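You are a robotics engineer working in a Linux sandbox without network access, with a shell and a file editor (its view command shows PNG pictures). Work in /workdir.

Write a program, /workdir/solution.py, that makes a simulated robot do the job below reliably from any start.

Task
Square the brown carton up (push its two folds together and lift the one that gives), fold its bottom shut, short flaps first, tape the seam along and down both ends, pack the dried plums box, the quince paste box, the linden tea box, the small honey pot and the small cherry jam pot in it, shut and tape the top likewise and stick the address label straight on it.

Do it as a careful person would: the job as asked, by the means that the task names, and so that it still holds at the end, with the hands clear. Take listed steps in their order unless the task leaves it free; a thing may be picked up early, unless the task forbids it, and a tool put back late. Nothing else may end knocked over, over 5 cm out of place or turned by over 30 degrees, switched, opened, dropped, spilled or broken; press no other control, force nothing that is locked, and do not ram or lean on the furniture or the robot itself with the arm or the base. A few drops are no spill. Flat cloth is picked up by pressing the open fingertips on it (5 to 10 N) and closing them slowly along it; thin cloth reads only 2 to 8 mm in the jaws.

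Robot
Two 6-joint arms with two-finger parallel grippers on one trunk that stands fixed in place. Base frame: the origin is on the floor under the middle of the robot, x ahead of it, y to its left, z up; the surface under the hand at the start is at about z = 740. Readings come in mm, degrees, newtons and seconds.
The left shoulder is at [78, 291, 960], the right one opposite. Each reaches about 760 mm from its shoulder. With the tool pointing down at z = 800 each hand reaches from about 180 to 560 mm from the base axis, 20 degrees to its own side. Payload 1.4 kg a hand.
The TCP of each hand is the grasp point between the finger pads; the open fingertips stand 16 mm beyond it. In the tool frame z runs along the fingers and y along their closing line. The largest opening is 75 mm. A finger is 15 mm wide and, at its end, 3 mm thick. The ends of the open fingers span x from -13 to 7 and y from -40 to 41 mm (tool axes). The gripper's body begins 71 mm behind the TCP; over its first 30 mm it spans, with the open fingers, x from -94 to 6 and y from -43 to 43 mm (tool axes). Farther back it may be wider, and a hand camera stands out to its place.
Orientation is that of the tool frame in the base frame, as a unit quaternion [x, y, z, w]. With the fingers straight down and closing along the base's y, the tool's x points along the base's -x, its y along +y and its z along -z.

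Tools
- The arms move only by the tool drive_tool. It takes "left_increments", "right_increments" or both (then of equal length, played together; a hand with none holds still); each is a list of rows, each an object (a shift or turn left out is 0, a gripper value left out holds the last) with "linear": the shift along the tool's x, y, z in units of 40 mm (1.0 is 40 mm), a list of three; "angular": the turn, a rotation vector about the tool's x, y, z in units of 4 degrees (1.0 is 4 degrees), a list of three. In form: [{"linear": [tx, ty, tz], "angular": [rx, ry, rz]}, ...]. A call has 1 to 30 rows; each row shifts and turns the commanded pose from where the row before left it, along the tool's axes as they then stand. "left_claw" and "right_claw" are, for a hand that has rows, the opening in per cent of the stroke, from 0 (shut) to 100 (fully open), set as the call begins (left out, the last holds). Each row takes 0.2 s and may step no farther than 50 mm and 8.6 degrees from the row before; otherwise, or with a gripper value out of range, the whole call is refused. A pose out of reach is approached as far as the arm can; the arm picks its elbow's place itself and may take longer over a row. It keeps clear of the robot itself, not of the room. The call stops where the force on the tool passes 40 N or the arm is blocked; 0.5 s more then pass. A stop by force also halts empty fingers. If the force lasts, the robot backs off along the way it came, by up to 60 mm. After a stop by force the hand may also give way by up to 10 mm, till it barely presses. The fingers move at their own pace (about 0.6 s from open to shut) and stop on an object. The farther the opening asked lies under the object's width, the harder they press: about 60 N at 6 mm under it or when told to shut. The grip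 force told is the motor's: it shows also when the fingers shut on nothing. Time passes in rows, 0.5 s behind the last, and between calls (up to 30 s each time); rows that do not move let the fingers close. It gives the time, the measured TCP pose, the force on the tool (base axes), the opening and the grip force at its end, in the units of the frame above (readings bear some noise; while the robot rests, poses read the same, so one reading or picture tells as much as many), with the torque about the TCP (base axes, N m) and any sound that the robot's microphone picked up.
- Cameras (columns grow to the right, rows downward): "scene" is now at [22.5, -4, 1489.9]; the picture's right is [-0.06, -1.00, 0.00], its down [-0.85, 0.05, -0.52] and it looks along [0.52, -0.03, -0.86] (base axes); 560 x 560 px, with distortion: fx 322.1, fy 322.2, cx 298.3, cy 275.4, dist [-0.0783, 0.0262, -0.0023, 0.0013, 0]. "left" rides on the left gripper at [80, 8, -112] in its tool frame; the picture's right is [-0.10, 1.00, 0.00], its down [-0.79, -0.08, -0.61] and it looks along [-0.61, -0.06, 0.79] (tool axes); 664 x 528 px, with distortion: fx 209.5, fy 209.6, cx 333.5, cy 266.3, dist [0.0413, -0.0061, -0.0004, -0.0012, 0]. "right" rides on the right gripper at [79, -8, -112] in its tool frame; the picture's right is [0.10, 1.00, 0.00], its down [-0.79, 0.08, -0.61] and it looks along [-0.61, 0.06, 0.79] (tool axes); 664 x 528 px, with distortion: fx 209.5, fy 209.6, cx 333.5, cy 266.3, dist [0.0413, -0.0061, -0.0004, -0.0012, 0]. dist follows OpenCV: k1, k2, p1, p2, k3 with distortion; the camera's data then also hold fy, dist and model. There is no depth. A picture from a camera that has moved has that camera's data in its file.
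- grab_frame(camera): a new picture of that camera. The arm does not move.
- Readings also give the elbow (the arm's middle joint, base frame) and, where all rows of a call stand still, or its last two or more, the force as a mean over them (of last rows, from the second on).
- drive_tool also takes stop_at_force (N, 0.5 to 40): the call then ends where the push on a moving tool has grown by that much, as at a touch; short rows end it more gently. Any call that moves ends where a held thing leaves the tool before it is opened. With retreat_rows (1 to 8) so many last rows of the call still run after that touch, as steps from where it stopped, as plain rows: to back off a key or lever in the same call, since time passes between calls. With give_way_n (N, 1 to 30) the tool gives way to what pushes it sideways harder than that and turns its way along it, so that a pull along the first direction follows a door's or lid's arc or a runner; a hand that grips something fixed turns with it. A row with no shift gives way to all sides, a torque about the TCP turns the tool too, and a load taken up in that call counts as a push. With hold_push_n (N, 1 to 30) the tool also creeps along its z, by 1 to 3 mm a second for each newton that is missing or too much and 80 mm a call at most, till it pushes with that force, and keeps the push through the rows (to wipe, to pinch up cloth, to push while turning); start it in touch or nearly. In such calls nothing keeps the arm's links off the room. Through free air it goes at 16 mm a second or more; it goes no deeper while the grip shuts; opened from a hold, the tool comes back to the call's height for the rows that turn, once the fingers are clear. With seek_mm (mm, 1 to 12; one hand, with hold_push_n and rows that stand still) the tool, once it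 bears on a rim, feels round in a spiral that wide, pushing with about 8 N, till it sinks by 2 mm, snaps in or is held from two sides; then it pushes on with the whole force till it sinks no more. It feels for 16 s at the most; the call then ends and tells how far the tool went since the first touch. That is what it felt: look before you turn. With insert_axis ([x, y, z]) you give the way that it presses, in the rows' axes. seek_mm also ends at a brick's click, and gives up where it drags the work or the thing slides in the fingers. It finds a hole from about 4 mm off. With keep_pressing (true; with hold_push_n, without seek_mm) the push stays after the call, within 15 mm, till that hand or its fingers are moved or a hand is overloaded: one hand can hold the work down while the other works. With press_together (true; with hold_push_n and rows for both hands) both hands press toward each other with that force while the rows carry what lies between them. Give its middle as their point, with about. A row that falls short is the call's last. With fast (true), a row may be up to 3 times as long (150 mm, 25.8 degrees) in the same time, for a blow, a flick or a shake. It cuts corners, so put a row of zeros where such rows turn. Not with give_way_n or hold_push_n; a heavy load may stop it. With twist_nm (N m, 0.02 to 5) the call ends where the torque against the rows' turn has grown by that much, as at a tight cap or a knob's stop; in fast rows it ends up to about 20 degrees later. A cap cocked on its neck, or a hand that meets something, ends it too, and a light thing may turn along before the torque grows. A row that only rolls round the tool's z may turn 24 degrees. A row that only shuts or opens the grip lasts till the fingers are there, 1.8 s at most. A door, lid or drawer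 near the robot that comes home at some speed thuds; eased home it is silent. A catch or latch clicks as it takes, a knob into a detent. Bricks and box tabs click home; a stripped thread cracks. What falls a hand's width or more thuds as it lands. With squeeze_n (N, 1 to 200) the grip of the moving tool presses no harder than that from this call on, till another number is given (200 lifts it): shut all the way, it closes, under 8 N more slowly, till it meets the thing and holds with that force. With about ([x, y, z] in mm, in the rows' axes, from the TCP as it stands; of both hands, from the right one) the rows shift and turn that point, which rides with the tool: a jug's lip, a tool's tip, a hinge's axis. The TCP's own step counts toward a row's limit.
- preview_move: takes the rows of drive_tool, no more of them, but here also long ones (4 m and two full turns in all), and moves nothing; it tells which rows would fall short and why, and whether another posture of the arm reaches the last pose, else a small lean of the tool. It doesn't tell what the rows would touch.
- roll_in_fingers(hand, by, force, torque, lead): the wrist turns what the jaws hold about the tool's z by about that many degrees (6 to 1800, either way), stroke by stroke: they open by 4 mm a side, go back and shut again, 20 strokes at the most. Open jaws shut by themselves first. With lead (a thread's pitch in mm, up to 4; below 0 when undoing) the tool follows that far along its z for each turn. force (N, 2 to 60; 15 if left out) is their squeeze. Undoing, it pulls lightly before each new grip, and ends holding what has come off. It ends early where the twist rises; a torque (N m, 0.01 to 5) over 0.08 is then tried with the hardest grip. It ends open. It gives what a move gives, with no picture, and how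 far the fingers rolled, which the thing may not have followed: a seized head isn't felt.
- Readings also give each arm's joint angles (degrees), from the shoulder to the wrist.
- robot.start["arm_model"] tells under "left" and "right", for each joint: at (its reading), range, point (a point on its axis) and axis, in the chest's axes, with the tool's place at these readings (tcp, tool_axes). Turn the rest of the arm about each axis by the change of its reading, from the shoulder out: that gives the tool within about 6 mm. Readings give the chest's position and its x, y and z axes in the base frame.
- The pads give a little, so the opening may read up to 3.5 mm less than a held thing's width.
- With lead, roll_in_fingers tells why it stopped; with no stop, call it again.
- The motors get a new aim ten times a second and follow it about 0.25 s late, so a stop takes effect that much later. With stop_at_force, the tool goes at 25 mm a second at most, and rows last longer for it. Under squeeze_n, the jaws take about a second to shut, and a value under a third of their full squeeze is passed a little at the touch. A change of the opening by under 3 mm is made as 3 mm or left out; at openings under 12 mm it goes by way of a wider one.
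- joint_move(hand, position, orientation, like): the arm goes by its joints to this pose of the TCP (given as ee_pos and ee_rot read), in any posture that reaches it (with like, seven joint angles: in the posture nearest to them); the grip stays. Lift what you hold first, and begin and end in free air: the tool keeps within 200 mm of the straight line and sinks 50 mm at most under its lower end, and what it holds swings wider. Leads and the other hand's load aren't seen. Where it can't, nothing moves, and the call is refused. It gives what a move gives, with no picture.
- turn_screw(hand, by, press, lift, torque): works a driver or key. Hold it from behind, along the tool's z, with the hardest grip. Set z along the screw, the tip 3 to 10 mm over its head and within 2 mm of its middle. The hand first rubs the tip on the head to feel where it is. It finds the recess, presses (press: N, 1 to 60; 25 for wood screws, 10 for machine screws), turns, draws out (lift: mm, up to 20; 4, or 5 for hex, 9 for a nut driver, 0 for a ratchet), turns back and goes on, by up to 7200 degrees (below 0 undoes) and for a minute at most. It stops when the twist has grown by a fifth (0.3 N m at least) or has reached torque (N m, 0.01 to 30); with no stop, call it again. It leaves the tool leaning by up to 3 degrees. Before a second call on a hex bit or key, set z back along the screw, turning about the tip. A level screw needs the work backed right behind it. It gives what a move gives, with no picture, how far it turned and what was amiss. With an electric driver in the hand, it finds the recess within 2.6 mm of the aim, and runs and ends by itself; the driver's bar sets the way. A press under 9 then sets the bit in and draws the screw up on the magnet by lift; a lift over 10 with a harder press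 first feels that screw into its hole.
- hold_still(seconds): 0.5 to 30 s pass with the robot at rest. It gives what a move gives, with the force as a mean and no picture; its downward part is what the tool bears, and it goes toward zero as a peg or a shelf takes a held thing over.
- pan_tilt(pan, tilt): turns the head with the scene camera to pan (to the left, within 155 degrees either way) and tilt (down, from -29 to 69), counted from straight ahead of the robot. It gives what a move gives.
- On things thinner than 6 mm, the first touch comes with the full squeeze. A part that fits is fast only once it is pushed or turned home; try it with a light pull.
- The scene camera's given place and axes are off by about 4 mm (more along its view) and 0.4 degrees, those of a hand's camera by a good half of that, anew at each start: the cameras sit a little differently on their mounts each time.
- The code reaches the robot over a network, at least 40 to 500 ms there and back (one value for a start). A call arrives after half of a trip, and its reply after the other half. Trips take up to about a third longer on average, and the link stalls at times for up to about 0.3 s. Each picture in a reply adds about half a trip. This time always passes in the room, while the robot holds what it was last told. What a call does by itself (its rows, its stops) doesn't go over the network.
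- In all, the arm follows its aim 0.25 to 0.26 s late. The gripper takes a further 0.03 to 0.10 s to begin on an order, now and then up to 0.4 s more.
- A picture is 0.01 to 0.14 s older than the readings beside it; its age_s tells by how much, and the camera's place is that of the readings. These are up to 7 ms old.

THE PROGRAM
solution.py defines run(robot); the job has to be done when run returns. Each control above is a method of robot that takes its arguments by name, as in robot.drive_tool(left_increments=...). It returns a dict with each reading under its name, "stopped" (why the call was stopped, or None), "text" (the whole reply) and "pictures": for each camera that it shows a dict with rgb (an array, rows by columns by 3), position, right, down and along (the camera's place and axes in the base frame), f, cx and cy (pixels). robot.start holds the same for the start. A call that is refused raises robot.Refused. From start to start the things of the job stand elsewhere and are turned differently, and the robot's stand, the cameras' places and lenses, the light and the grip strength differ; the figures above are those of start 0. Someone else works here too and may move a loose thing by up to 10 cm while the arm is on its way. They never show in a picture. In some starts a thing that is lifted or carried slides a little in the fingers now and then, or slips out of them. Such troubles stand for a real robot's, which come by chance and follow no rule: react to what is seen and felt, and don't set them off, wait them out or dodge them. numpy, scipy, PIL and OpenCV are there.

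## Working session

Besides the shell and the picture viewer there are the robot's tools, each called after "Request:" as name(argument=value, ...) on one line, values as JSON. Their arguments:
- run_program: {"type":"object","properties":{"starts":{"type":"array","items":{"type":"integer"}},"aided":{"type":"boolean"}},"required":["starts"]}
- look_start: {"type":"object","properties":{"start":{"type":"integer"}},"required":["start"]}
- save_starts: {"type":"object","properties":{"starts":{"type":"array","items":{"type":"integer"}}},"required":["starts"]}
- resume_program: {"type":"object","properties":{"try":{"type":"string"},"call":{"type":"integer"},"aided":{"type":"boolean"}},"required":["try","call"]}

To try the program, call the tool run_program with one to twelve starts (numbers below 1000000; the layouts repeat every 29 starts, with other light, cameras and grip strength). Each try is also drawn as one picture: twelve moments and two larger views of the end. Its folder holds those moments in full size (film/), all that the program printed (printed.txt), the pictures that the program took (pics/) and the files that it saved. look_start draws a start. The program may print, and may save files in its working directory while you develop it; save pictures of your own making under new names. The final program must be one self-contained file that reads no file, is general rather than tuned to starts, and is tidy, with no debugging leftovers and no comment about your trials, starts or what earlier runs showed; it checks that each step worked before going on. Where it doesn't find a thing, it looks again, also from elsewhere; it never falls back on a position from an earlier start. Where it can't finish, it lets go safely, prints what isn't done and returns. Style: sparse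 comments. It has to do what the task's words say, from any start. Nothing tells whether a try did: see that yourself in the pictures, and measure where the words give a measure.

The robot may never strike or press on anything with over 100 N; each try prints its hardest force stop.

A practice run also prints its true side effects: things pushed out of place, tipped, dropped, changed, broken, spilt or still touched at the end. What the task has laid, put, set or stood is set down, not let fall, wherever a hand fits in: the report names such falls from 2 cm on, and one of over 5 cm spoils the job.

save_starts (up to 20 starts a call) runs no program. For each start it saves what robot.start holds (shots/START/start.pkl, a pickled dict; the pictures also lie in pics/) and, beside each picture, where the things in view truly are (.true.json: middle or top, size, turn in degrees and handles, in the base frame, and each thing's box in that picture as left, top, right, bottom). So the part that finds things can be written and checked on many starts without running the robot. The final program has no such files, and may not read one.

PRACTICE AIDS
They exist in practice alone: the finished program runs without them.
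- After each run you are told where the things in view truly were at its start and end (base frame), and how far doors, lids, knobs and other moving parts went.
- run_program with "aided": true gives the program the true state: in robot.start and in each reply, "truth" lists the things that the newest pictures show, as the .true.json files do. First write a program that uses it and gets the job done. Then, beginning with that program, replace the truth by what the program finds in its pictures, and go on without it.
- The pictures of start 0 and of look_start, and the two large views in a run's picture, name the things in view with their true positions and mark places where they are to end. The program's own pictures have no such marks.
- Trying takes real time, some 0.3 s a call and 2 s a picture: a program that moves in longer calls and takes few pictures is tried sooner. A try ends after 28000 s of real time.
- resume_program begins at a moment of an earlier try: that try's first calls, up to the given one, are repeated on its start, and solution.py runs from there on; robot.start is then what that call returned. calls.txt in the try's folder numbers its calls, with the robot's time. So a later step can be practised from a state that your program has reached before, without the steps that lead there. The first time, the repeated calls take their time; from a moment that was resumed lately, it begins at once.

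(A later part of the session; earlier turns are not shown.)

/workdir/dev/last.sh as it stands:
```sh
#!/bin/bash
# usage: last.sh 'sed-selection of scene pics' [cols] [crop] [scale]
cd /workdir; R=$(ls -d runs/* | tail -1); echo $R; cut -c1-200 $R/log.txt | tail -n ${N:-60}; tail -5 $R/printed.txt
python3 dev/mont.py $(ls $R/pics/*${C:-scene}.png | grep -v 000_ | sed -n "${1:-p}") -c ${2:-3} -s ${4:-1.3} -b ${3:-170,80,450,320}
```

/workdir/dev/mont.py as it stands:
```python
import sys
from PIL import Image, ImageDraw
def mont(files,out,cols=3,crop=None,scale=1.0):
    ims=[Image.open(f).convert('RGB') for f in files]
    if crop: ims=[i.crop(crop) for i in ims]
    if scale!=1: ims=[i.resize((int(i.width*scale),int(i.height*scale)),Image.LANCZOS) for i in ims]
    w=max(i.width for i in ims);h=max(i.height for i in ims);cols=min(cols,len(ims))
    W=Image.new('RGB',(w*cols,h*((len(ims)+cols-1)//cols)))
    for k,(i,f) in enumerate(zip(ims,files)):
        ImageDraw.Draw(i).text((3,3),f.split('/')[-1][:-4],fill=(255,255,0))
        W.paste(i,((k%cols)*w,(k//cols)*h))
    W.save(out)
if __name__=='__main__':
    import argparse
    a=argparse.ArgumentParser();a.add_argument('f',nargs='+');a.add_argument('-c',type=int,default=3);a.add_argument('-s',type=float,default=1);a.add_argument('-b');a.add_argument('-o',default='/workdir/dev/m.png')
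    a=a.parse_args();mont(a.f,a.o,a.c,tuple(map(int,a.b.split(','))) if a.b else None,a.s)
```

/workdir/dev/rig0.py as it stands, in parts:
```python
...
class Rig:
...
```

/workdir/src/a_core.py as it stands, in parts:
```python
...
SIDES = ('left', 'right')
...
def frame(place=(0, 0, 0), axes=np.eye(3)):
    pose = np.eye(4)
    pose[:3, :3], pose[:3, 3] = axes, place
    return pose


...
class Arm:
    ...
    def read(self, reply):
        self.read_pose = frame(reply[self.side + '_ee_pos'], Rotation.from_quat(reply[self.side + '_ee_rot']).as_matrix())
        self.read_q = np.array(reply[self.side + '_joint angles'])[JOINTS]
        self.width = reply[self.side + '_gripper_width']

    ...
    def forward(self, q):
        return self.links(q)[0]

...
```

```bash
cd /workdir && dev/last.sh 'p' 4 190,100,450,330 1.3
```

```text
runs/024_start12
resumed /workdir/runs/021_start12/state.pkl
                                                                          ~~~~^^^^^^^^^^^^^^^^^^^^^^^^^^^^^^^^^^^^^^^^^
  File "/workdir/dev/rig0.py", line 54, in go
    if p is None: raise Trouble('out of reach %s %s'%(h,poses[-1][:3,3]))
                  ^^^^^^^^^^^^^^^^^^^^^^^^^^^^^^^^^^^^^^^^^^^^^^^^^^^^^^^
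a_core.Trouble: out of reach right [ 407.4 -355.1  998. ]ls: cannot access 'runs/024_start12/pics/*scene.png': No such file or directory
usage: mont.py [-h] [-c C] [-s S] [-b B] [-o O] f [f ...]
mont.py: error: the following arguments are required: f
```

```bash
cd /workdir; ls; wc -l src/*.py dev/*.py solution.py
```

```text
dev
pics
runs
shots
solution.py
src
start0
  213 src/a_core.py
   71 dev/calfit.py
   17 dev/calmodel.py
   43 dev/calmodel2.py
   11 dev/cam.py
   37 dev/kin.py
   37 dev/layouts.py
   41 dev/lib0.py
   16 dev/mont.py
  127 dev/rig0.py
   74 dev/steps.py
   12 dev/summ.py
   16 dev/view.py
   18 solution.py
  733 total
```

```bash
cd /workdir; cat src/a_core.py; cat dev/rig0.py; cat dev/steps.py; cat solution.py; cat dev/last.sh
```

```text
import itertools

import cv2
import numpy as np
from scipy import ndimage
from scipy.spatial.transform import Rotation

TABLE = 740.0
X, Y, Z = np.eye(3)
SIDES = ('left', 'right')
SIGN = {'left': 1, 'right': -1}
JOINTS = [0, 1, 3, 4, 5, 6]
STIFFNESS = np.array([80., 80, 80, 10, 10, 10])          # N m per radian
UPPER_ARM, FOREARM, HAND_LINK, ELBOW_KINK = 264., 252.2, 74., 13.76
WRIST = np.array([-44., 0, -166.3])                      # where the last two joint axes meet, in the tool frame
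DEADBAND = np.array([.22, .9, .72, .7, .8, .58])         # degrees that friction holds a joint back


class Trouble(Exception):
    pass


# ---------------------------------------------------------------- geometry

def unit(v):
    return np.asarray(v, float) / np.linalg.norm(v)


def turn(axis, degrees):
    x, y, z = unit(axis)
    c, s = np.cos(np.radians(degrees)), np.sin(np.radians(degrees))
    k = 1 - c
    return np.array([[c + x * x * k, x * y * k - z * s, x * z * k + y * s],
                     [x * y * k + z * s, c + y * y * k, y * z * k - x * s],
                     [x * z * k - y * s, y * z * k + x * s, c + z * z * k]])


def frame(place=(0, 0, 0), axes=np.eye(3)):
    pose = np.eye(4)
    pose[:3, :3], pose[:3, 3] = axes, place
    return pose


def apply(pose, points):
    return np.asarray(points, float) @ pose[:3, :3].T + pose[:3, 3]


def inverse(pose):
    return frame(-pose[:3, :3].T @ pose[:3, 3], pose[:3, :3].T)


def swing(point, axis, degrees):
    axes = turn(axis, degrees)
    return frame(point - axes @ np.asarray(point, float), axes)


def nudge(pose, step):
    """The pose shifted by step[:3] mm and turned in place by step[3:] degrees, in base axes."""
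    return frame(pose[:3, 3] + step[:3], cv2.Rodrigues(np.radians(step[3:]))[0] @ pose[:3, :3])


def gap(a, b):
    """The step that nudges pose a to pose b."""
    spin = Rotation.from_matrix(b[:3, :3] @ a[:3, :3].T).as_rotvec(degrees=True)
    return np.r_[b[:3, 3] - a[:3, 3], spin]


def pointing(along, closing):
    """Tool axes with the fingers along one direction, closing along another."""
    z = unit(along)
    y = unit(closing - z * (z @ closing))
    return np.c_[np.cross(y, z), y, z]


def line(a, b, mm=10., degrees=None):
    step = gap(a, b)
    count = max(1, np.linalg.norm(step[:3]) / mm, np.linalg.norm(step[3:]) / (degrees or min(7, mm / 3)))
    return [nudge(a, step * t) for t in np.linspace(0, 1, int(np.ceil(count)) + 1)[1:]]


def route(poses, mm=10., degrees=None):
    return [p for a, b in zip(poses, poses[1:]) for p in line(a, b, mm, degrees)]


def wrap(degrees, period=360.):
    return (degrees + period / 2) % period - period / 2


def heading(v):
    return np.degrees(np.arctan2(v[1], v[0]))


def level(degrees):
    return np.array([np.cos(np.radians(degrees)), np.sin(np.radians(degrees)), 0])


DOWN = pointing(-Z, Y)


# ---------------------------------------------------------------- arms

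class Arm:
    """One arm. Poses and joint angles are true ones unless they are called read or sent."""

    def __init__(self, start, side):
        model = start['arm_model'][side]
        chest = frame(start['chest position'], Rotation.from_matrix(np.array(start['chest axes']).T).as_matrix())
        self.side = side
        self.zero = np.array(model['at'])[JOINTS]
        self.limits = np.array(model['range'])[JOINTS] + [2, -2]
        self.limits[2, 0] = 22
        self.points = apply(chest, np.array(model['point'])[JOINTS])
        self.axes = np.array([unit(chest[:3, :3] @ a) for a in np.array(model['axis'])[JOINTS]])
        self.tool = chest @ frame(model['tcp'], Rotation.from_matrix(np.array(model['tool_axes']).T).as_matrix())
        self.offset = np.zeros(6)
        self.weight, self.middle = 0., np.zeros(3)      # of what is held, in the tool frame
        self.read(start)
        self.lens = inverse(self.read_pose) @ camera_pose(start['pictures'][side])
        self.reset()

    def read(self, reply):
        self.read_pose = frame(reply[self.side + '_ee_pos'], Rotation.from_quat(reply[self.side + '_ee_rot']).as_matrix())
        self.read_q = np.array(reply[self.side + '_joint angles'])[JOINTS]
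        self.width = reply[self.side + '_gripper_width']

    def reset(self):
        self.sent, self.sent_q = self.read_pose, self.read_q
        self.aim, self.rub, self.lead = self.q, np.zeros(6), np.zeros(6)

    @property
    def q(self):
        return self.read_q + self.offset

    @property
    def pose(self):
        return self.forward(self.q) @ inverse(self.forward(self.read_q)) @ self.read_pose

    @property
    def goal(self):
        return self.forward(self.aim)

    def links(self, q):
        axes, place, points, directions = np.eye(3), np.zeros(3), [], []
        for point, axis, angle in zip(self.points, self.axes, q - self.zero):
            points.append(axes @ point + place)
            directions.append(axes @ axis)
            axes = axes @ turn(axis, angle)
            place = points[-1] - axes @ point
        return frame(place, axes) @ self.tool, np.array(points), np.array(directions)

    def forward(self, q):
        return self.links(q)[0]

    def jacobian(self, q, point=(0, 0, 0)):
        pose, points, directions = self.links(q)
        point = apply(pose, point)
        return pose, np.vstack([np.cross(directions, point - points).T, directions.T])

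    def joints(self, poses):
        """Joint angles for many poses, and how many degrees each pose is from the nearest limit."""
        poses = np.asarray(poses)
        axes = poses[..., :3, :3]
        wrist = poses[..., :3, 3] + axes @ WRIST - self.points[0] * [1, 1, 0]
        pan = np.arctan2(wrist[..., 1], wrist[..., 0])
        out = np.stack([np.cos(pan), np.sin(pan), 0 * pan], -1)
        side = np.cross(Z, out)
        along = axes[..., 2]
        dip = np.arctan2(-along[..., 2], (along * out).sum(-1))
        reach = np.hypot(wrist[..., 0], wrist[..., 1]) - 20 - HAND_LINK * np.cos(dip)
        rise = wrist[..., 2] - self.points[1, 2] + HAND_LINK * np.sin(dip)
        span = np.hypot(reach, rise)
        bend = np.arccos(np.clip((span ** 2 - UPPER_ARM ** 2 - FOREARM ** 2) / (2 * UPPER_ARM * FOREARM), -1, 1))
        shoulder = np.arctan2(reach, rise) - np.arctan2(FOREARM * np.sin(bend), UPPER_ARM + FOREARM * np.cos(bend))
        below = -out * np.sin(dip)[..., None] - Z * np.cos(dip)[..., None]
        roll = np.arctan2(-(below * axes[..., 1]).sum(-1), (below * axes[..., 0]).sum(-1))
        sway = np.arcsin(np.clip((along * side).sum(-1), -1, 1))
        mirror = -SIGN[self.side]
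        q = np.degrees(np.stack([pan * mirror, shoulder, bend, dip - shoulder - bend, -sway * mirror, roll * mirror], -1))
        q = wrap(q + [0, 0, ELBOW_KINK, 90 - ELBOW_KINK, 90, 0])
        read = q - self.offset
        return q, np.minimum(read - self.limits[:, 0], self.limits[:, 1] - read).min(-1)

    def solve(self, poses):
        """Joint angles for a pose or a path, or None where any of it is out of reach."""
        q, room = self.joints(poses)
        return q if room.min() >= 0 else None

    def give(self, q, force, point=(0, 0, 0)):
        """How far the command has to lead the joints to push with this force at a point of the tool."""
        return np.degrees(self.jacobian(q, point)[1][:3].T @ force / 1000 / STIFFNESS)

    def rows(self, path, leads):
        """Rows for a joint path; the command runs ahead of each joint by its friction."""
        rows = []
        for q, lead in zip(path, leads):
            self.rub = np.clip(self.rub + (q - self.aim) / .15, -1, 1)
            self.aim, self.lead = q, lead
            if self.weight:
                lead = lead + self.give(q, Z * self.weight, self.middle)
            low, high = (self.limits + [-1.5, 1.5]).T
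            self.sent_q = np.clip(q - self.offset + lead + self.rub * DEADBAND, low, high)
            steps = []
            for pose in line(self.sent, self.forward(self.sent_q), 48, 8.4):
                step = gap(self.sent, pose).reshape(2, 3) @ self.sent[:3, :3]
                steps.append({'linear': (step[0] / 40).tolist(), 'angular': (step[1] / 4).tolist()})
                self.sent = pose
            rows.append(steps)
        return rows


def camera_pose(picture):
    axes = np.c_[picture['right'], picture['down'], picture['along']]
    return frame(picture['position'], Rotation.from_matrix(axes).as_matrix())
import sys; sys.path[:0]=['/workdir/src','/workdir/dev']
from a_core import *
import pickle
np.set_printoptions(precision=1,suppress=True,linewidth=190)
LOG=open('log.txt','w') if __name__!='__main__' else None
def log(*a): print(*a,file=LOG,flush=True)
CAL={'left':([0.07,-0.24,1.23,-1.04,1.12,5.24],[-1.8,-1.9,0,-0.05,-0.39,0.03]),'right':([-0.16,-0.6,1.43,-1.2,0.25,6.6],[2.3,-1.5,-4,0.06,0.09,0.09])}
class Rig:
    def __init__(s,robot):
        s.robot=robot; s.last=robot.start; s.n=0; s.shots=[]
        if 'arm_model' not in robot.start or 'left' not in robot.start.get('pictures',{}):
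            st=pickle.load(open('/workdir/shots/12/start.pkl','rb'))
        else: st=robot.start
        s.arms={h:Arm(st,h) for h in SIDES}
        for h,a in s.arms.items():
            a.offset=np.array(CAL[h][0]); m=np.array(CAL[h][1]); a.lens=nudge(a.lens,m); a.read(robot.start); a.reset()
        s.mem={}
        if robot.start['time']>0:
            import glob
            for f in sorted(glob.glob('/workdir/runs/*/state.pkl'))[::-1]:
                rec=[r for r in pickle.load(open(f,'rb')) if abs(r[0]-robot.start['time'])<.06 and np.allclose(r[1],list(robot.start['left_ee_pos'])+list(robot.start['right_ee_pos']),atol=.5)]
                if rec: s.arms,s.mem=pickle.loads(rec[-1][2]); log('resumed',f); break
            else: raise Trouble('no state')
        s.left,s.right=s.arms['left'],s.arms['right']
    states=[]
    def keep(s,r):
        s.states.append((r['time'],list(r['left_ee_pos'])+list(r['right_ee_pos']),pickle.dumps((s.arms,s.mem)))); pickle.dump(s.states,open('state.pkl','wb'))
    def take(s,r):
        s.last=r; s.n+=1
        for a in s.arms.values(): a.read(r)
        s.keep(r)
        return r
    def drive(s,paths,leads={},rest=2,**kw):
        n=max(len(p) for p in paths.values())+rest; rows={}
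        for h,p in paths.items():
            a=s.arms[h]; l=list(leads.get(h,[a.lead]*len(p)))
            rows[h]=a.rows(list(p)+[p[-1]]*(n-len(p)),l+[l[-1]]*(n-len(l)))
        flat={h:[] for h in paths}
        for i in range(n):
            m=max(len(r[i]) for r in rows.values())
            for h in paths: flat[h]+=rows[h][i]+[{}]*(m-len(rows[h][i]))
        n=len(flat[h]); k=int(np.ceil(n/np.ceil(n/30)))
        for i in range(0,n,k):
            r=s.take(s.robot.drive_tool(**{h+'_increments':f[i:i+k] for h,f in flat.items()},**kw))
            extra=[l for l in r['text'].split('\n') if not l.startswith(('left_','right_','time','chest','head','left joints','right joints'))]
            if extra: log('   TEXT',extra)
            if r['stopped']:
                log('   STOPPED',r['stopped'])
                for h in paths: s.arms[h].reset()
                return False
        return True
    def go(s,h,*poses,mm=15,deg=None,rest=2,quiet=False,**kw):
        a=s.arms[h]; p=a.solve(route([a.goal,*poses],mm,deg))
        if p is None: raise Trouble('out of reach %s %s'%(h,poses[-1][:3,3]))
        ok=s.drive({h:p},rest=rest,**kw)
        if not(quiet or s.quiet): s.rep(h)
        return ok
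    def both(s,L,R,rest=2,**kw):
        ps={h:s.arms[h].solve(p) for h,p in(('left',L),('right',R))}
        for h in SIDES:
            if ps[h] is None: raise Trouble('out of reach '+h)
        ok=s.drive(ps,rest=rest,**kw); s.rep('left'); s.rep('right'); return ok
    def push(s,L=None,R=None,FL=None,FR=None,rest=2,at={},**kw):
        ps={};ls={}
        for h,p,F in(('left',L,FL),('right',R,FR)):
            if p is None: continue
            a=s.arms[h]; ps[h]=a.solve(p)
            if ps[h] is None: raise Trouble('out of reach '+h)
            F=np.broadcast_to(np.zeros(3) if F is None else F,(len(p),3))
            ls[h]=[a.give(q,f,at.get(h,(0,0,0))) for q,f in zip(ps[h],F)]
        ok=s.drive(ps,ls,rest=rest,**kw)
        for h in ps: s.quiet or s.rep(h)
        return ok
    def jgo(s,h,pose,deg=5,**kw):
        a=s.arms[h]; q=a.solve(pose)
        if q is None: raise Trouble('out of reach %s %s'%(h,pose[:3,3]))
        n=int(np.abs(q-a.aim).max()/deg)+1
        s.drive({h:list(np.linspace(a.aim,q,n+1)[1:])},**kw); s.rep(h)
    def rep(s,h):
        a=s.arms[h]; log(s.n,h,'at',a.pose[:3,3],'err',gap(a.goal,a.pose),'F',s.force(h),'w',a.width,*(['lag',a.sent_q-a.read_q,'q',a.q.round()] if s.verbose else []))
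    verbose=False; quiet=False
    def force(s,h):
        a=s.arms[h]; lag=a.sent_q-a.read_q-a.rub*DEADBAND*.7; Jm=a.jacobian(a.q)[1][:3].T/1000
        M=np.degrees(Jm/STIFFNESS[:,None])/DEADBAND[:,None]
        return np.linalg.lstsq(M,lag/DEADBAND,rcond=None)[0]
    def free(s,h): s.arms[h].lead=np.zeros(6)
    def grip(s,h,pct,**kw):
        s.take(s.robot.drive_tool(**{h+'_increments':[{}],h+'_claw':pct},**kw)); log(s.n,h,'grip',s.arms[h].width,s.last[h+'_finger_force'])
    def settle(s,h,n=2):
        a=s.arms[h]
        for i in range(n):
            e=a.aim-a.q
            move=abs(e)>.15; a.rub=np.where(move,np.sign(e),a.rub)
            lag=a.sent_q-a.read_q; was=np.sign(lag-a.lead)
            lead=a.lead+np.where(move&(was==np.sign(e)),e,0)
            s.drive({h:[a.aim]},{h:[lead]},rest=1)
        s.rep(h)
    def look(s,c):
        g=s.robot.grab_frame(camera=c); s.n+=1; p=g['pictures'][c]
        T=camera_pose(p) if c=='scene' else s.arms[c].pose@s.arms[c].lens
        s.shots.append((c,p,T,{h:(a.pose,a.width) for h,a in s.arms.items()},g.get('truth')))
        pickle.dump(s.shots[-1],open('shot%02d.pkl'%(len(s.shots)-1),'wb'))
        s.truth={t['name']:t for t in g.get('truth') or []}
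        return p
    def carton(s):
        s.look('scene'); o=[]
        for n,t in s.truth.items():
            if (n.endswith('left wall') or n.endswith('right wall') or 'flap' in n and abs(t['now'])>1.5): o.append('%s=%.0f'%(''.join(w[0] for w in n.split()[2:]) if 'wall' in n else n.split()[2][:2]+'_'+n.split()[3][0],t['now']))
            if n=='brown carton': o.append('C %s yaw %s tilt %s'%(t['centre'],t['yaw'],t['tilt']))
            if n=='brown carton inside': o.append('I %s'%(t['top']))
        log('   shot',len(s.shots)-1,' '.join(o))
def P(x,y,z,yaw=0,pitch=0,roll=0):
    """yaw: heading of the lean; pitch: lean of the fingers from straight down toward that heading; roll about the fingers"""
    return frame([x,y,z],turn(Z,yaw)@turn(Y,-pitch)@DOWN@turn(Z,roll))
def viewpose(a,cam,target,ok=lambda T:True):
    best=None
    d=unit(np.array(target,float)-cam)
    for up in(25,32,18,38):
        v=np.array([0,-np.sin(np.radians(up)),np.cos(np.radians(up))])
        R0=Rotation.align_vectors([d],[v])[0].as_matrix()
        for r in range(0,360,10):
            T=frame(cam,turn(d,r)@R0)@inverse(a.lens); q=a.solve(T)
            if q is None or not ok(T): continue
            sc=np.abs((q-[0,35,85,30,90,0])*[0,.3,.3,.5,1,.5]).sum()-T[2,3]*.5
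            if best is None or sc<best[0]: best=(sc,T)
        if best: return best[1]
    raise Trouble('no view')
from rig0 import *
def tip(T,t=(0,0,15)): return T@frame(-np.array(t,float))
def kframe(b):
    t={x['name']:x for x in b.robot.start['truth']}['brown carton']
    return frame([*t['centre'][:2],740],turn(Z,t['yaw']+90))
def box(b,cams=('scene',)):
    """true carton frame: origin mid box, x to right wall, y to front wall, z to top"""
    T={}
    for c in cams: b.look(c); T.update(b.truth)
    a=next(t['now'] for n,t in T.items() if n.endswith(('left wall','right wall'))) if any(n.endswith(('left wall','right wall')) for n in T) else 90
    c,s=np.cos(np.radians(a)),np.sin(np.radians(a)); k=146.5+3.5*c
    mid={'front':np.array([0,73.25]),'back':np.array([k*c,73.25-k*s]),'left':np.array([-108.25+k*c/2,73.25-k*s/2]),'right':np.array([108.25+k*c/2,73.25-k*s/2])}
    P_,Q=[],[]
    for n,t in T.items():
        w=n.split()
        if n=='brown carton': P_.append([0,73.25,0]); Q.append(t['centre'])
        elif n=='brown carton inside': P_.append([0,-3,-45]); Q.append(t['top'])
        elif n.endswith('wall'): P_.append([*mid[w[2]],0]); Q.append(t['centre'])
        elif n.endswith('flap'): P_.append([*mid[w[2]],(51 if w[2] in('front','back') else 47)*(1 if w[3]=='top' else -1)]); Q.append(t['pivot'])
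    P_,Q=np.array(P_),np.array(Q); R,res=Rotation.align_vectors(Q-Q.mean(0),P_-P_.mean(0)); R=R.as_matrix()
    B=frame(Q.mean(0)-R@P_.mean(0),R)
    log(b.n,'  BOX a=%.1f'%a,B[:3,3],'x',(B[:3,0]*100).round(),'z',(B[:3,2]*100).round(),'res %.1f'%(res/len(Q)**.5),' '.join('%s_%s=%.0f'%(n.split()[2][:2],n.split()[3][0],t['now']) for n,t in sorted(T.items()) if 'flap' in n and abs(t['now'])>1.5))
    b.a=a; return B
def kfrom(B): return frame([*apply(B,[0,73.25,0])[:2],740],turn(Z,heading(B[:3,0])+90))
def drag(b,h,K,K2,N=6):
    at=lambda K,z=0:tip(K@frame([0,-50,10+z],turn(Y,-20)@DOWN))
    b.jgo(h,at(K,100)); b.go(h,at(K,8),at(K),mm=12)
    k=h[0].upper(); P_=lambda p,F:b.push(**{k:p,'F'+k:F})
    P_([at(K)]*3,np.outer([.4,.7,1],-Z*N))
    d=unit(K2[:3,3]-K[:3,3]); P_(line(at(K),at(K2),6),-Z*N+d*N*.4); P_([at(K2)]*2,-Z*N*.5); P_(line(at(K2),at(K2,100),15),0)
def sqL(K,a,out=0,z=0): return K@tip(frame([0,113+out,z-2+np.interp(a,[60,115],[0,2])],turn(X,-np.interp(a,[0,60,120],[30,30,58]))@DOWN))
def sqR(K,a,out=0,z=0):
    t=np.radians(a); R=turn(X,np.interp(a,[8,30,90],[6,6,-18]))@turn(Y,-np.interp(a,[10,70],[0,20]))@DOWN
    return K@tip(frame([0,-110-150*np.cos(t)-out,150*np.sin(t)+6+z],R),(0,6,15-np.interp(a,[2,60],[12,10])))
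def sqF(K,a):
    t=np.radians(a); d=np.array([0,220+150*np.cos(t),-150*np.sin(t)]); F=np.interp(a,[8,17,30,45,60,90],[22,15,8.5,5.5,4.2,3.2])
    return K[:3,:3]@(unit(d)*F-Z*np.interp(a,[20,60,90],[0,1.2,6]))
def sqgo(b,K,A,D=-Z*4):
    F=np.array([sqF(K,a) for a in A])
    b.push([sqL(K,a) for a in A],[sqR(K,a) for a in A],D-F*[1,1,0],F)
def square(b,K):
    up=frame([0,0,90]); D=-Z*4; t=np.linspace(0,1,6)[1:]; y=K[:3,1]
    b.grip('left',0); b.grip('right',0)
    b.jgo('left',up@sqL(K,2,6)); b.jgo('right',up@sqR(K,2,12))
    b.go('left',sqL(K,2,6,15),sqL(K,2,6,2)); b.go('right',sqR(K,2,12,15),sqR(K,2,12,2))
    b.push(L=[sqL(K,2,6)]*3,FL=np.outer([.4,.7,1],D))
    b.push([sqL(K,2,6-6*s) for s in t],[sqR(K,2,12-12*s) for s in t],D,0)
    F=np.outer(np.linspace(0,22,11)[1:],y)
    b.push([sqL(K,2)]*10,[sqR(K,2)]*10,D-F,F)
    sqgo(b,K,np.arange(3,10.1,1)); box(b)
    sqgo(b,K,np.arange(11,30.1,1.5)); box(b)
    sqgo(b,K,np.arange(32,60.1,2)); box(b)
ROLLER=np.array([206,-33,0.])
def gframe(b):
    t={x['name']:x for x in b.robot.start['truth']}['red tape gun']
    return frame(t['centre'],turn(Z,t['yaw']))@frame([-66.7,-17.7,0])
GRIP=frame([12,0,-3],turn(Y,-35)@DOWN)
def pickgun(b,G,GRIP=GRIP):
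    T=G@GRIP; a=b.right
    b.jgo('right',frame([0,0,110])@T); b.go('right',T@frame([0,0,-50]),T,mm=12,rest=4); b.grip('right',0)
    a.weight=4.2; a.middle=apply(inverse(GRIP),[100,10,0])
    b.go('right',frame([0,0,20])@T,mm=4); b.go('right',frame([0,0,200])@T,rest=5)
def gunpose(p,th,out=-90,GRIP=GRIP):
    z=level(out); return frame(p,np.c_[-Z,np.cross(z,-Z),z]@turn(Z,-th))@frame(-ROLLER)@GRIP
BACK=frame([25,0,-3],turn(Y,-20)@DOWN@turn(Z,180))
def park(b,G2,GRIP=GRIP):
    a=b.right; T=G2@GRIP
    b.go('right',frame([0,0,100])@T,mm=12); b.go('right',frame([0,0,10])@T,frame([0,0,-3])@T,mm=6); a.weight=0; b.push(R=[T]*3)
    b.grip('right',100); b.go('right',frame([0,0,170])@T); b.mem['G']=G2
def vR(K,a,w=36,back=0):
    t=np.radians(a); lean=np.interp(a,[50,100,175],[40,35,4]); l=np.radians(lean)
    d2=w*np.sin(l)/np.sin(t); d1=w*np.cos(l)+d2*np.cos(t)      # along right wall, along top
    c=np.array([0,-108-148*np.cos(t),148*np.sin(t)+4]); inner=c+[0,d1,0]
    return K@frame(inner,turn(X,lean)@turn(Y,-15)@DOWN)@frame([0,-w/2,-15-back])
import sys; sys.path.insert(0,'/workdir/dev')
from steps import *
def run(robot):
    b=Rig(robot); b.quiet=True; K=b.mem['K']
    b.push(R=line(b.right.goal,frame([0,-110,10])@b.right.goal,10),FR=0); b.go('right',frame([0,-40,100])@b.right.goal); box(b)
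    b.push(L=line(b.left.goal,sqL(K,2,-75),6),FL=-Z*2); K=kfrom(box(b)); b.mem['K']=K; a=b.a
    b.push(L=[sqL(K,2,1)]*3,FL=-Z*5)
    b.grip('right',48); b.go('right',vR(K,a,back=50),vR(K,a,back=5),mm=10); b.look('right')
    A=np.arange(a,104.1,2); F=np.array([K[:3,:3]@[0,3.5,-np.interp(x,[50,100],[2,14])] for x in A])
    b.push([sqL(K,x) for x in A],[vR(K,x) for x in A],-Z*5-F*[1,1,0]*.7,F); box(b); b.rep('right')
    b.push(R=[vR(K,104)]*2,FR=[0,2,-16])
    b.push(L=line(b.left.goal,frame([0,60,60])@b.left.goal,10),FL=0); b.go('left',P(350,230,980,-10,20)); box(b)
    for a0,a1 in((106,126),(128,150),(152,174)):
        A=np.arange(a0,a1+.1,2); b.push(R=[vR(K,a) for a in A],FR=[K[:3,:3]@[0,np.interp(a,[104,130],[1.5,0]),-np.interp(a,[104,140],[15,8])] for a in A]); box(b); b.rep('right')
    for a0,a1 in((174,130),(130,100),(100,70)):
        b.push(R=[vR(K,x,back=5) for x in np.arange(a0,a1-.1,-2)],FR=0); box(b)
    b.push(R=line(b.right.goal,b.right.goal@frame([0,0,-80]),10)); box(b)
    b.take(robot.hold_still(seconds=20)); box(b)
#!/bin/bash
# usage: last.sh 'sed-selection of scene pics' [cols] [crop] [scale]
cd /workdir; R=$(ls -d runs/* | tail -1); echo $R; cut -c1-200 $R/log.txt | tail -n ${N:-60}; tail -5 $R/printed.txt
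python3 dev/mont.py $(ls $R/pics/*${C:-scene}.png | grep -v 000_ | sed -n "${1:-p}") -c ${2:-3} -s ${4:-1.3} -b ${3:-170,80,450,320}
```

View /workdir/start0/pics/000_scene.png

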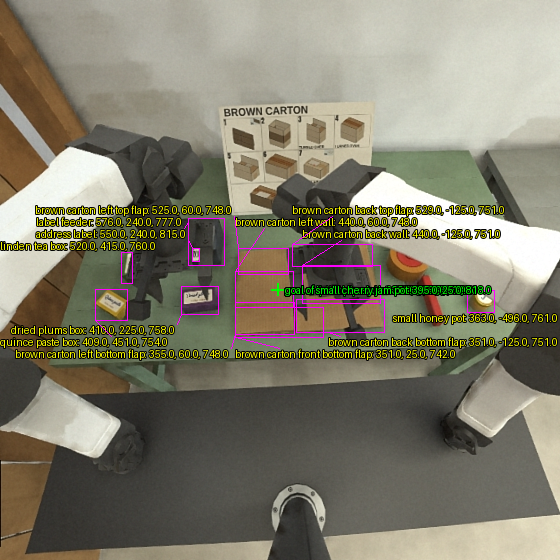

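```bash
cd /workdir; python3 - <<'E'
import json
t=json.load(open('shots/12/pics/000_scene.true.json'))
for x in (t if isinstance(t,list) else t.get('things',t)): print(x)
E
cat runs/024_start12/log.txt | cut -c1-200 | tail -20
```

```text
{'name': 'brown carton', 'centre': [440.0, 25.0, 742.0], 'size': [220.0, 101.0, 4.0], 'yaw': -90.0, 'tilt': 0, 'foot_top_z': [740.0, 743.0]}
{'name': 'dried plums box', 'centre': [327.0, 244.0, 758.0], 'size': [85.0, 52.0, 36.0], 'yaw': 77.0, 'tilt': 0, 'foot_top_z': [740.0, 776.0], 'box': [191, 263, 227, 289]}
{'name': 'brown carton inside', 'top': [395.0, 25.0, 818.0], 'size': [208.0, 138.0], 'yaw': -90.0}
{'name': 'quince paste box', 'centre': [357.0, 420.0, 754.0], 'size': [75.0, 48.0, 28.0], 'yaw': -6.0, 'tilt': 0, 'foot_top_z': [740.0, 768.0], 'box': [140, 256, 165, 283]}
{'name': 'linden tea box', 'centre': [530.0, 435.0, 760.0], 'size': [75.0, 50.0, 40.0], 'yaw': -176.0, 'tilt': 0, 'foot_top_z': [740.0, 780.0], 'box': [145, 206, 162, 234]}
{'name': 'small honey pot', 'centre': [483.0, -488.0, 761.0], 'size': [52.0, 52.0, 43.0], 'yaw': 83.0, 'tilt': 0, 'foot_top_z': [740.0, 783.0], 'box': [433, 211, 454, 232]}
{'name': 'small cherry jam pot', 'centre': [563.0, -473.0, 761.0], 'size': [52.0, 52.0, 43.0], 'yaw': 130.0, 'tilt': 0, 'foot_top_z': [740.0, 783.0], 'box': [423, 192, 443, 211]}
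{'name': 'address label', 'centre': [550.0, 240.0, 815.0], 'size': [76.0, 114.0, 0.0], 'yaw': -90.0, 'tilt': 0, 'foot_top_z': [814.0, 816.0], 'box': [213, 202, 219, 217]}
{'name': 'red tape gun', 'centre': [456.0, -341.0, 769.0], 'size': [307.0, 125.0, 58.0], 'yaw': 2.0, 'tilt': 0, 'foot_top_z': [740.0, 798.0], 'handles': [[363.0, -362.0, 769.0]], 'box': [376, 183, 423, 276]}
{'name': 'brown carton left bottom flap', 'centre': [355.0, 60.0, 748.0], 'handles': [[325.0, 36.0, 749.0]], 'moves': 'turns', 'axis': [0.0, -1.0, 0.03], 'pivot': [393.0, 60.0, 748.0], 'now': 0.0, 'shut_open': [90.0, 0.0], 'box': [248, 254, 297, 279]}
{'name': 'brown carton front bottom flap', 'centre': [351.0, 25.0, 742.0], 'handles': [[321.0, 61.0, 742.0]], 'moves': 'turns', 'axis': [0.0, 1.0, 0.0], 'pivot': [389.0, 25.0, 742.0], 'now': 0.0, 'shut_open': [90.0, 0.0], 'box': [249, 255, 321, 281]}
{'name': 'brown carton left wall', 'centre': [440.0, 60.0, 748.0], 'moves': 'turns', 'axis': [-1.0, 0.0, 0.0], 'pivot': [440.0, -15.0, 749.0], 'now': 2.0, 'shut_open': [90.0, 0.0], 'box': [248, 227, 297, 256]}
{'name': 'brown carton right bottom flap', 'centre': [355.0, -160.0, 744.0], 'handles': [[325.0, -136.0, 744.0]], 'moves': 'turns', 'axis': [0.0, 1.0, -0.03], 'pivot': [393.0, -160.0, 744.0], 'now': -0.0, 'shut_open': [90.0, 0.0]}
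{'name': 'brown carton left top flap', 'centre': [525.0, 60.0, 748.0], 'handles': [[555.0, 60.0, 748.0]], 'moves': 'turns', 'axis': [0.0, 1.0, -0.03], 'pivot': [487.0, 60.0, 748.0], 'now': 0.0, 'shut_open': [90.0, 0.0], 'box': [250, 208, 295, 229]}
{'name': 'brown carton back bottom flap', 'centre': [351.0, -125.0, 751.0], 'handles': [[321.0, -161.0, 751.0]], 'moves': 'turns', 'axis': [0.0, -1.0, 0.0], 'pivot': [389.0, -125.0, 751.0], 'now': 0.0, 'shut_open': [90.0, 0.0], 'box': [298, 252, 372, 278]}
{'name': 'label feeder', 'centre': [576.0, 240.0, 777.0], 'size': [120.0, 118.0, 75.0], 'yaw': -90.0, 'tilt': 0, 'foot_top_z': [740.0, 815.0], 'box': [206, 179, 237, 222]}
resumed /workdir/runs/021_start12/state.pkl
```

```bash
cd /workdir; cat > dev/dry.py <<'E'
"""dry run of solution.py: python3 dev/dry.py RUN CALL  (or START -)"""
import sys,os,pickle,glob,re; sys.path[:0]=['/workdir/src','/workdir/dev','/workdir']
os.makedirs('/tmp/dry',exist_ok=True); os.chdir('/tmp/dry')
import rig0,numpy as np
from rig0 import *
run,call=sys.argv[1:3]
st=pickle.load(open('/workdir/shots/%s/start.pkl'%(12 if call!='-' else run),'rb'))
import json
st['truth']=json.load(open('/workdir/shots/%s/pics/000_scene.true.json'%(12 if call!='-' else run)))
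truth=st['truth']
if call!='-':
    d=glob.glob('/workdir/runs/%03d_*'%int(run))[0]
    line_=[l for l in open(d+'/calls.txt') if re.match(r'\s*%s\b'%call,l)][0]; print(line_[:100].strip())
    rec=pickle.load(open(d+'/state.pkl','rb')); t=float(re.findall(r'[\d.]+',line_)[1])
    r=min(rec,key=lambda r:abs(r[0]-t)); arms,mem=pickle.loads(r[2])
    truth=mem.get('truth',truth)
class Mock:
    start=st
    class Refused(Exception): pass
    def grab_frame(s,camera): return dict(st,truth=truth)
    def hold_still(s,**k): return st
    def drive_tool(s,**k):
        for h in SIDES: assert len(k.get(h+'_increments',[]))<=30
        return dict(st,stopped=None,text='')
    pan_tilt=hold_still
init=Rig.__init__
def init2(s,robot):
    init(s,robot)
    if call!='-': s.arms,s.mem=arms,mem; s.left,s.right=arms['left'],arms['right']
def take(s,r):
    s.n+=1
    for a in s.arms.values(): a.read_q=a.aim-a.offset; a.read_pose=a.forward(a.read_q)
    return r
Rig.__init__=init2; Rig.take=take; Rig.dry=True
import solution; solution.run(Mock()); print('dry ok')
E
head -40 runs/021_start12/calls.txt | tail -8 | cut -c1-150
sed -i "s|b.go('right',frame(\[0,-40,100\])@b.right.goal); box(b)|b.go('right',frame([0,-20,50])@b.right.goal); box(b)|" solution.py
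python3 dev/dry.py 21 35 2>&1 | tail -5
```

```text
29 82.1 s drive_tool
30 82.5 s grab_frame
31 86.9 s drive_tool
32 87.2 s grab_frame
33 91.7 s drive_tool
34 92.0 s grab_frame
35 95.9 s drive_tool
36 96.3 s grab_frame
                   ~~~~~~^^^
  File "/workdir/dev/rig0.py", line 103, in look
    s.truth={t['name']:t for t in g.get('truth') or []}
             ~^^^^^^^^
TypeError: string indices must be integers, not 'str'
```

```bash
cd /workdir; sed -i "s|^truth=st\['truth'\]|st['truth']=truth=st['truth'] if isinstance(st['truth'],list) else st['truth']['things']|" dev/dry.py
python3 - <<'E'
import re
s=open('/workdir/dev/steps.py').read()
s=s.replace("    T={}\n    for c in cams","    T={}\n    if getattr(b,'dry',0) and 'B' in b.mem: b.a=b.mem['a']; return b.mem['B']\n    if getattr(b,'dry',0) and 'K' in b.mem: b.a=60; return b.mem['K']@frame([0,0,75],np.c_[-Y,-Z,X])\n    for c in cams")
s=s.replace("    b.a=a; return B","    b.a=b.mem['a']=a; b.mem['B']=B; return B")
open('/workdir/dev/steps.py','w').write(s)
E
python3 dev/dry.py 21 35 2>&1 | tail -5
```

```text
35 95.9 s drive_tool
dry ok
```

Request:
resume_program(try="021_start12", call=35, aided=true)

```text
start 12: the program ran to its end; ended at 189 s after 32 calls; force stops 0; side effects: none; picture: runs/025_start12/film.png
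truly, at the start (base frame, mm): brown carton middle [440.0, 25.0, 742.0], turned -90.0 degrees; dried plums box middle [327.0, 244.0, 758.0], turned 77.0 degrees; brown carton inside top [395.0, 25.0, 818.0], turned -90.0 degrees; quince paste box middle [357.0, 420.0, 754.0], turned -6.0 degrees; linden tea box middle [530.0, 435.0, 760.0], turned -176.0 degrees; small honey pot middle [483.0, -488.0, 761.0], turned 83.0 degrees; small cherry jam pot middle [563.0, -473.0, 761.0], turned 130.0 degrees; address label middle [550.0, 240.0, 815.0], turned -90.0 degrees; red tape gun middle [456.0, -341.0, 769.0], turned 2.0 degrees; brown carton left bottom flap middle [355.0, 60.0, 748.0], turned to 0.0 degrees (shut 90.0, open 0.0); brown carton front bottom flap middle [351.0, 25.0, 742.0], turned to 0.0 degrees (shut 90.0, open 0.0); brown carton left wall middle [440.0, 60.0, 748.0], turned to 2.0 degrees (shut 90.0, open 0.0); brown carton right bottom flap middle [355.0, -160.0, 744.0], turned to -0.0 degrees (shut 90.0, open 0.0); brown carton left top flap middle [525.0, 60.0, 748.0], turned to 0.0 degrees (shut 90.0, open 0.0); brown carton back bottom flap middle [351.0, -125.0, 751.0], turned to 0.0 degrees (shut 90.0, open 0.0); label feeder middle [576.0, 240.0, 777.0], turned -90.0 degrees
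truly, at the end (base frame, mm): brown carton middle [414.0, -87.0, 742.0], turned -93.0 degrees; dried plums box middle [327.0, 244.0, 758.0], turned 77.0 degrees; brown carton inside top [370.0, -84.0, 818.0], turned -93.0 degrees; quince paste box middle [357.0, 420.0, 754.0], turned -6.0 degrees; linden tea box middle [530.0, 435.0, 760.0], turned -176.0 degrees; small honey pot middle [483.0, -488.0, 761.0], turned 83.0 degrees; small cherry jam pot middle [563.0, -473.0, 761.0], turned 130.0 degrees; address label middle [550.0, 240.0, 815.0], turned -90.0 degrees; brown carton back wall middle [405.0, -236.0, 760.0], turned to 174.6 degrees (shut 90.0, open 0.0); brown carton right wall middle [403.0, -272.0, 749.0], turned to 5.4 degrees (shut 90.0, open 0.0); brown carton back bottom flap middle [317.0, -231.0, 760.0], turned to 0.0 degrees (shut 90.0, open 0.0); brown carton right bottom flap middle [318.0, -266.0, 749.0], turned to -0.0 degrees (shut 90.0, open 0.0); brown carton back top flap middle [494.0, -241.0, 760.0], turned to 0.0 degrees (shut 90.0, open 0.0); brown carton front bottom flap middle [326.0, -82.0, 742.0], turned to 0.0 degrees (shut 90.0, open 0.0); red tape gun middle [345.0, -501.0, 769.0], turned -99.0 degrees; brown carton left wall middle [416.0, -51.0, 753.0], turned to 5.4 degrees (shut 90.0, open 0.0)
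truly, parts that move: brown carton left bottom flap turns from 90 (shut) to 0 (open) degrees: 0 at the start, 0 to 0 on the way, 0 at the end; brown carton front bottom flap turns from 90 (shut) to 0 (open) degrees: 0 at the start, 0 to 0 on the way, 0 at the end; brown carton left wall turns from 90 (shut) to 0 (open) degrees: 2 at the start, 2 to 62.2 on the way, 5.4 at the end; brown carton right bottom flap turns from 90 (shut) to 0 (open) degrees: -0 at the start, -0 to -0 on the way, -0 at the end; brown carton left top flap turns from 90 (shut) to 0 (open) degrees: 0 at the start, 0 to 0 on the way, 0 at the end; brown carton back bottom flap turns from 90 (shut) to 0 (open) degrees: 0 at the start, 0 to 0 on the way, 0 at the end; brown carton right wall turns from 90 (shut) to 0 (open) degrees: 62.2 at the start, 2 to 62.2 on the way, 5.4 at the end; brown carton back wall turns from 90 (shut) to 0 (open) degrees: 117.8 at the start, 117.8 to 178 on the way, 174.6 at the end
```

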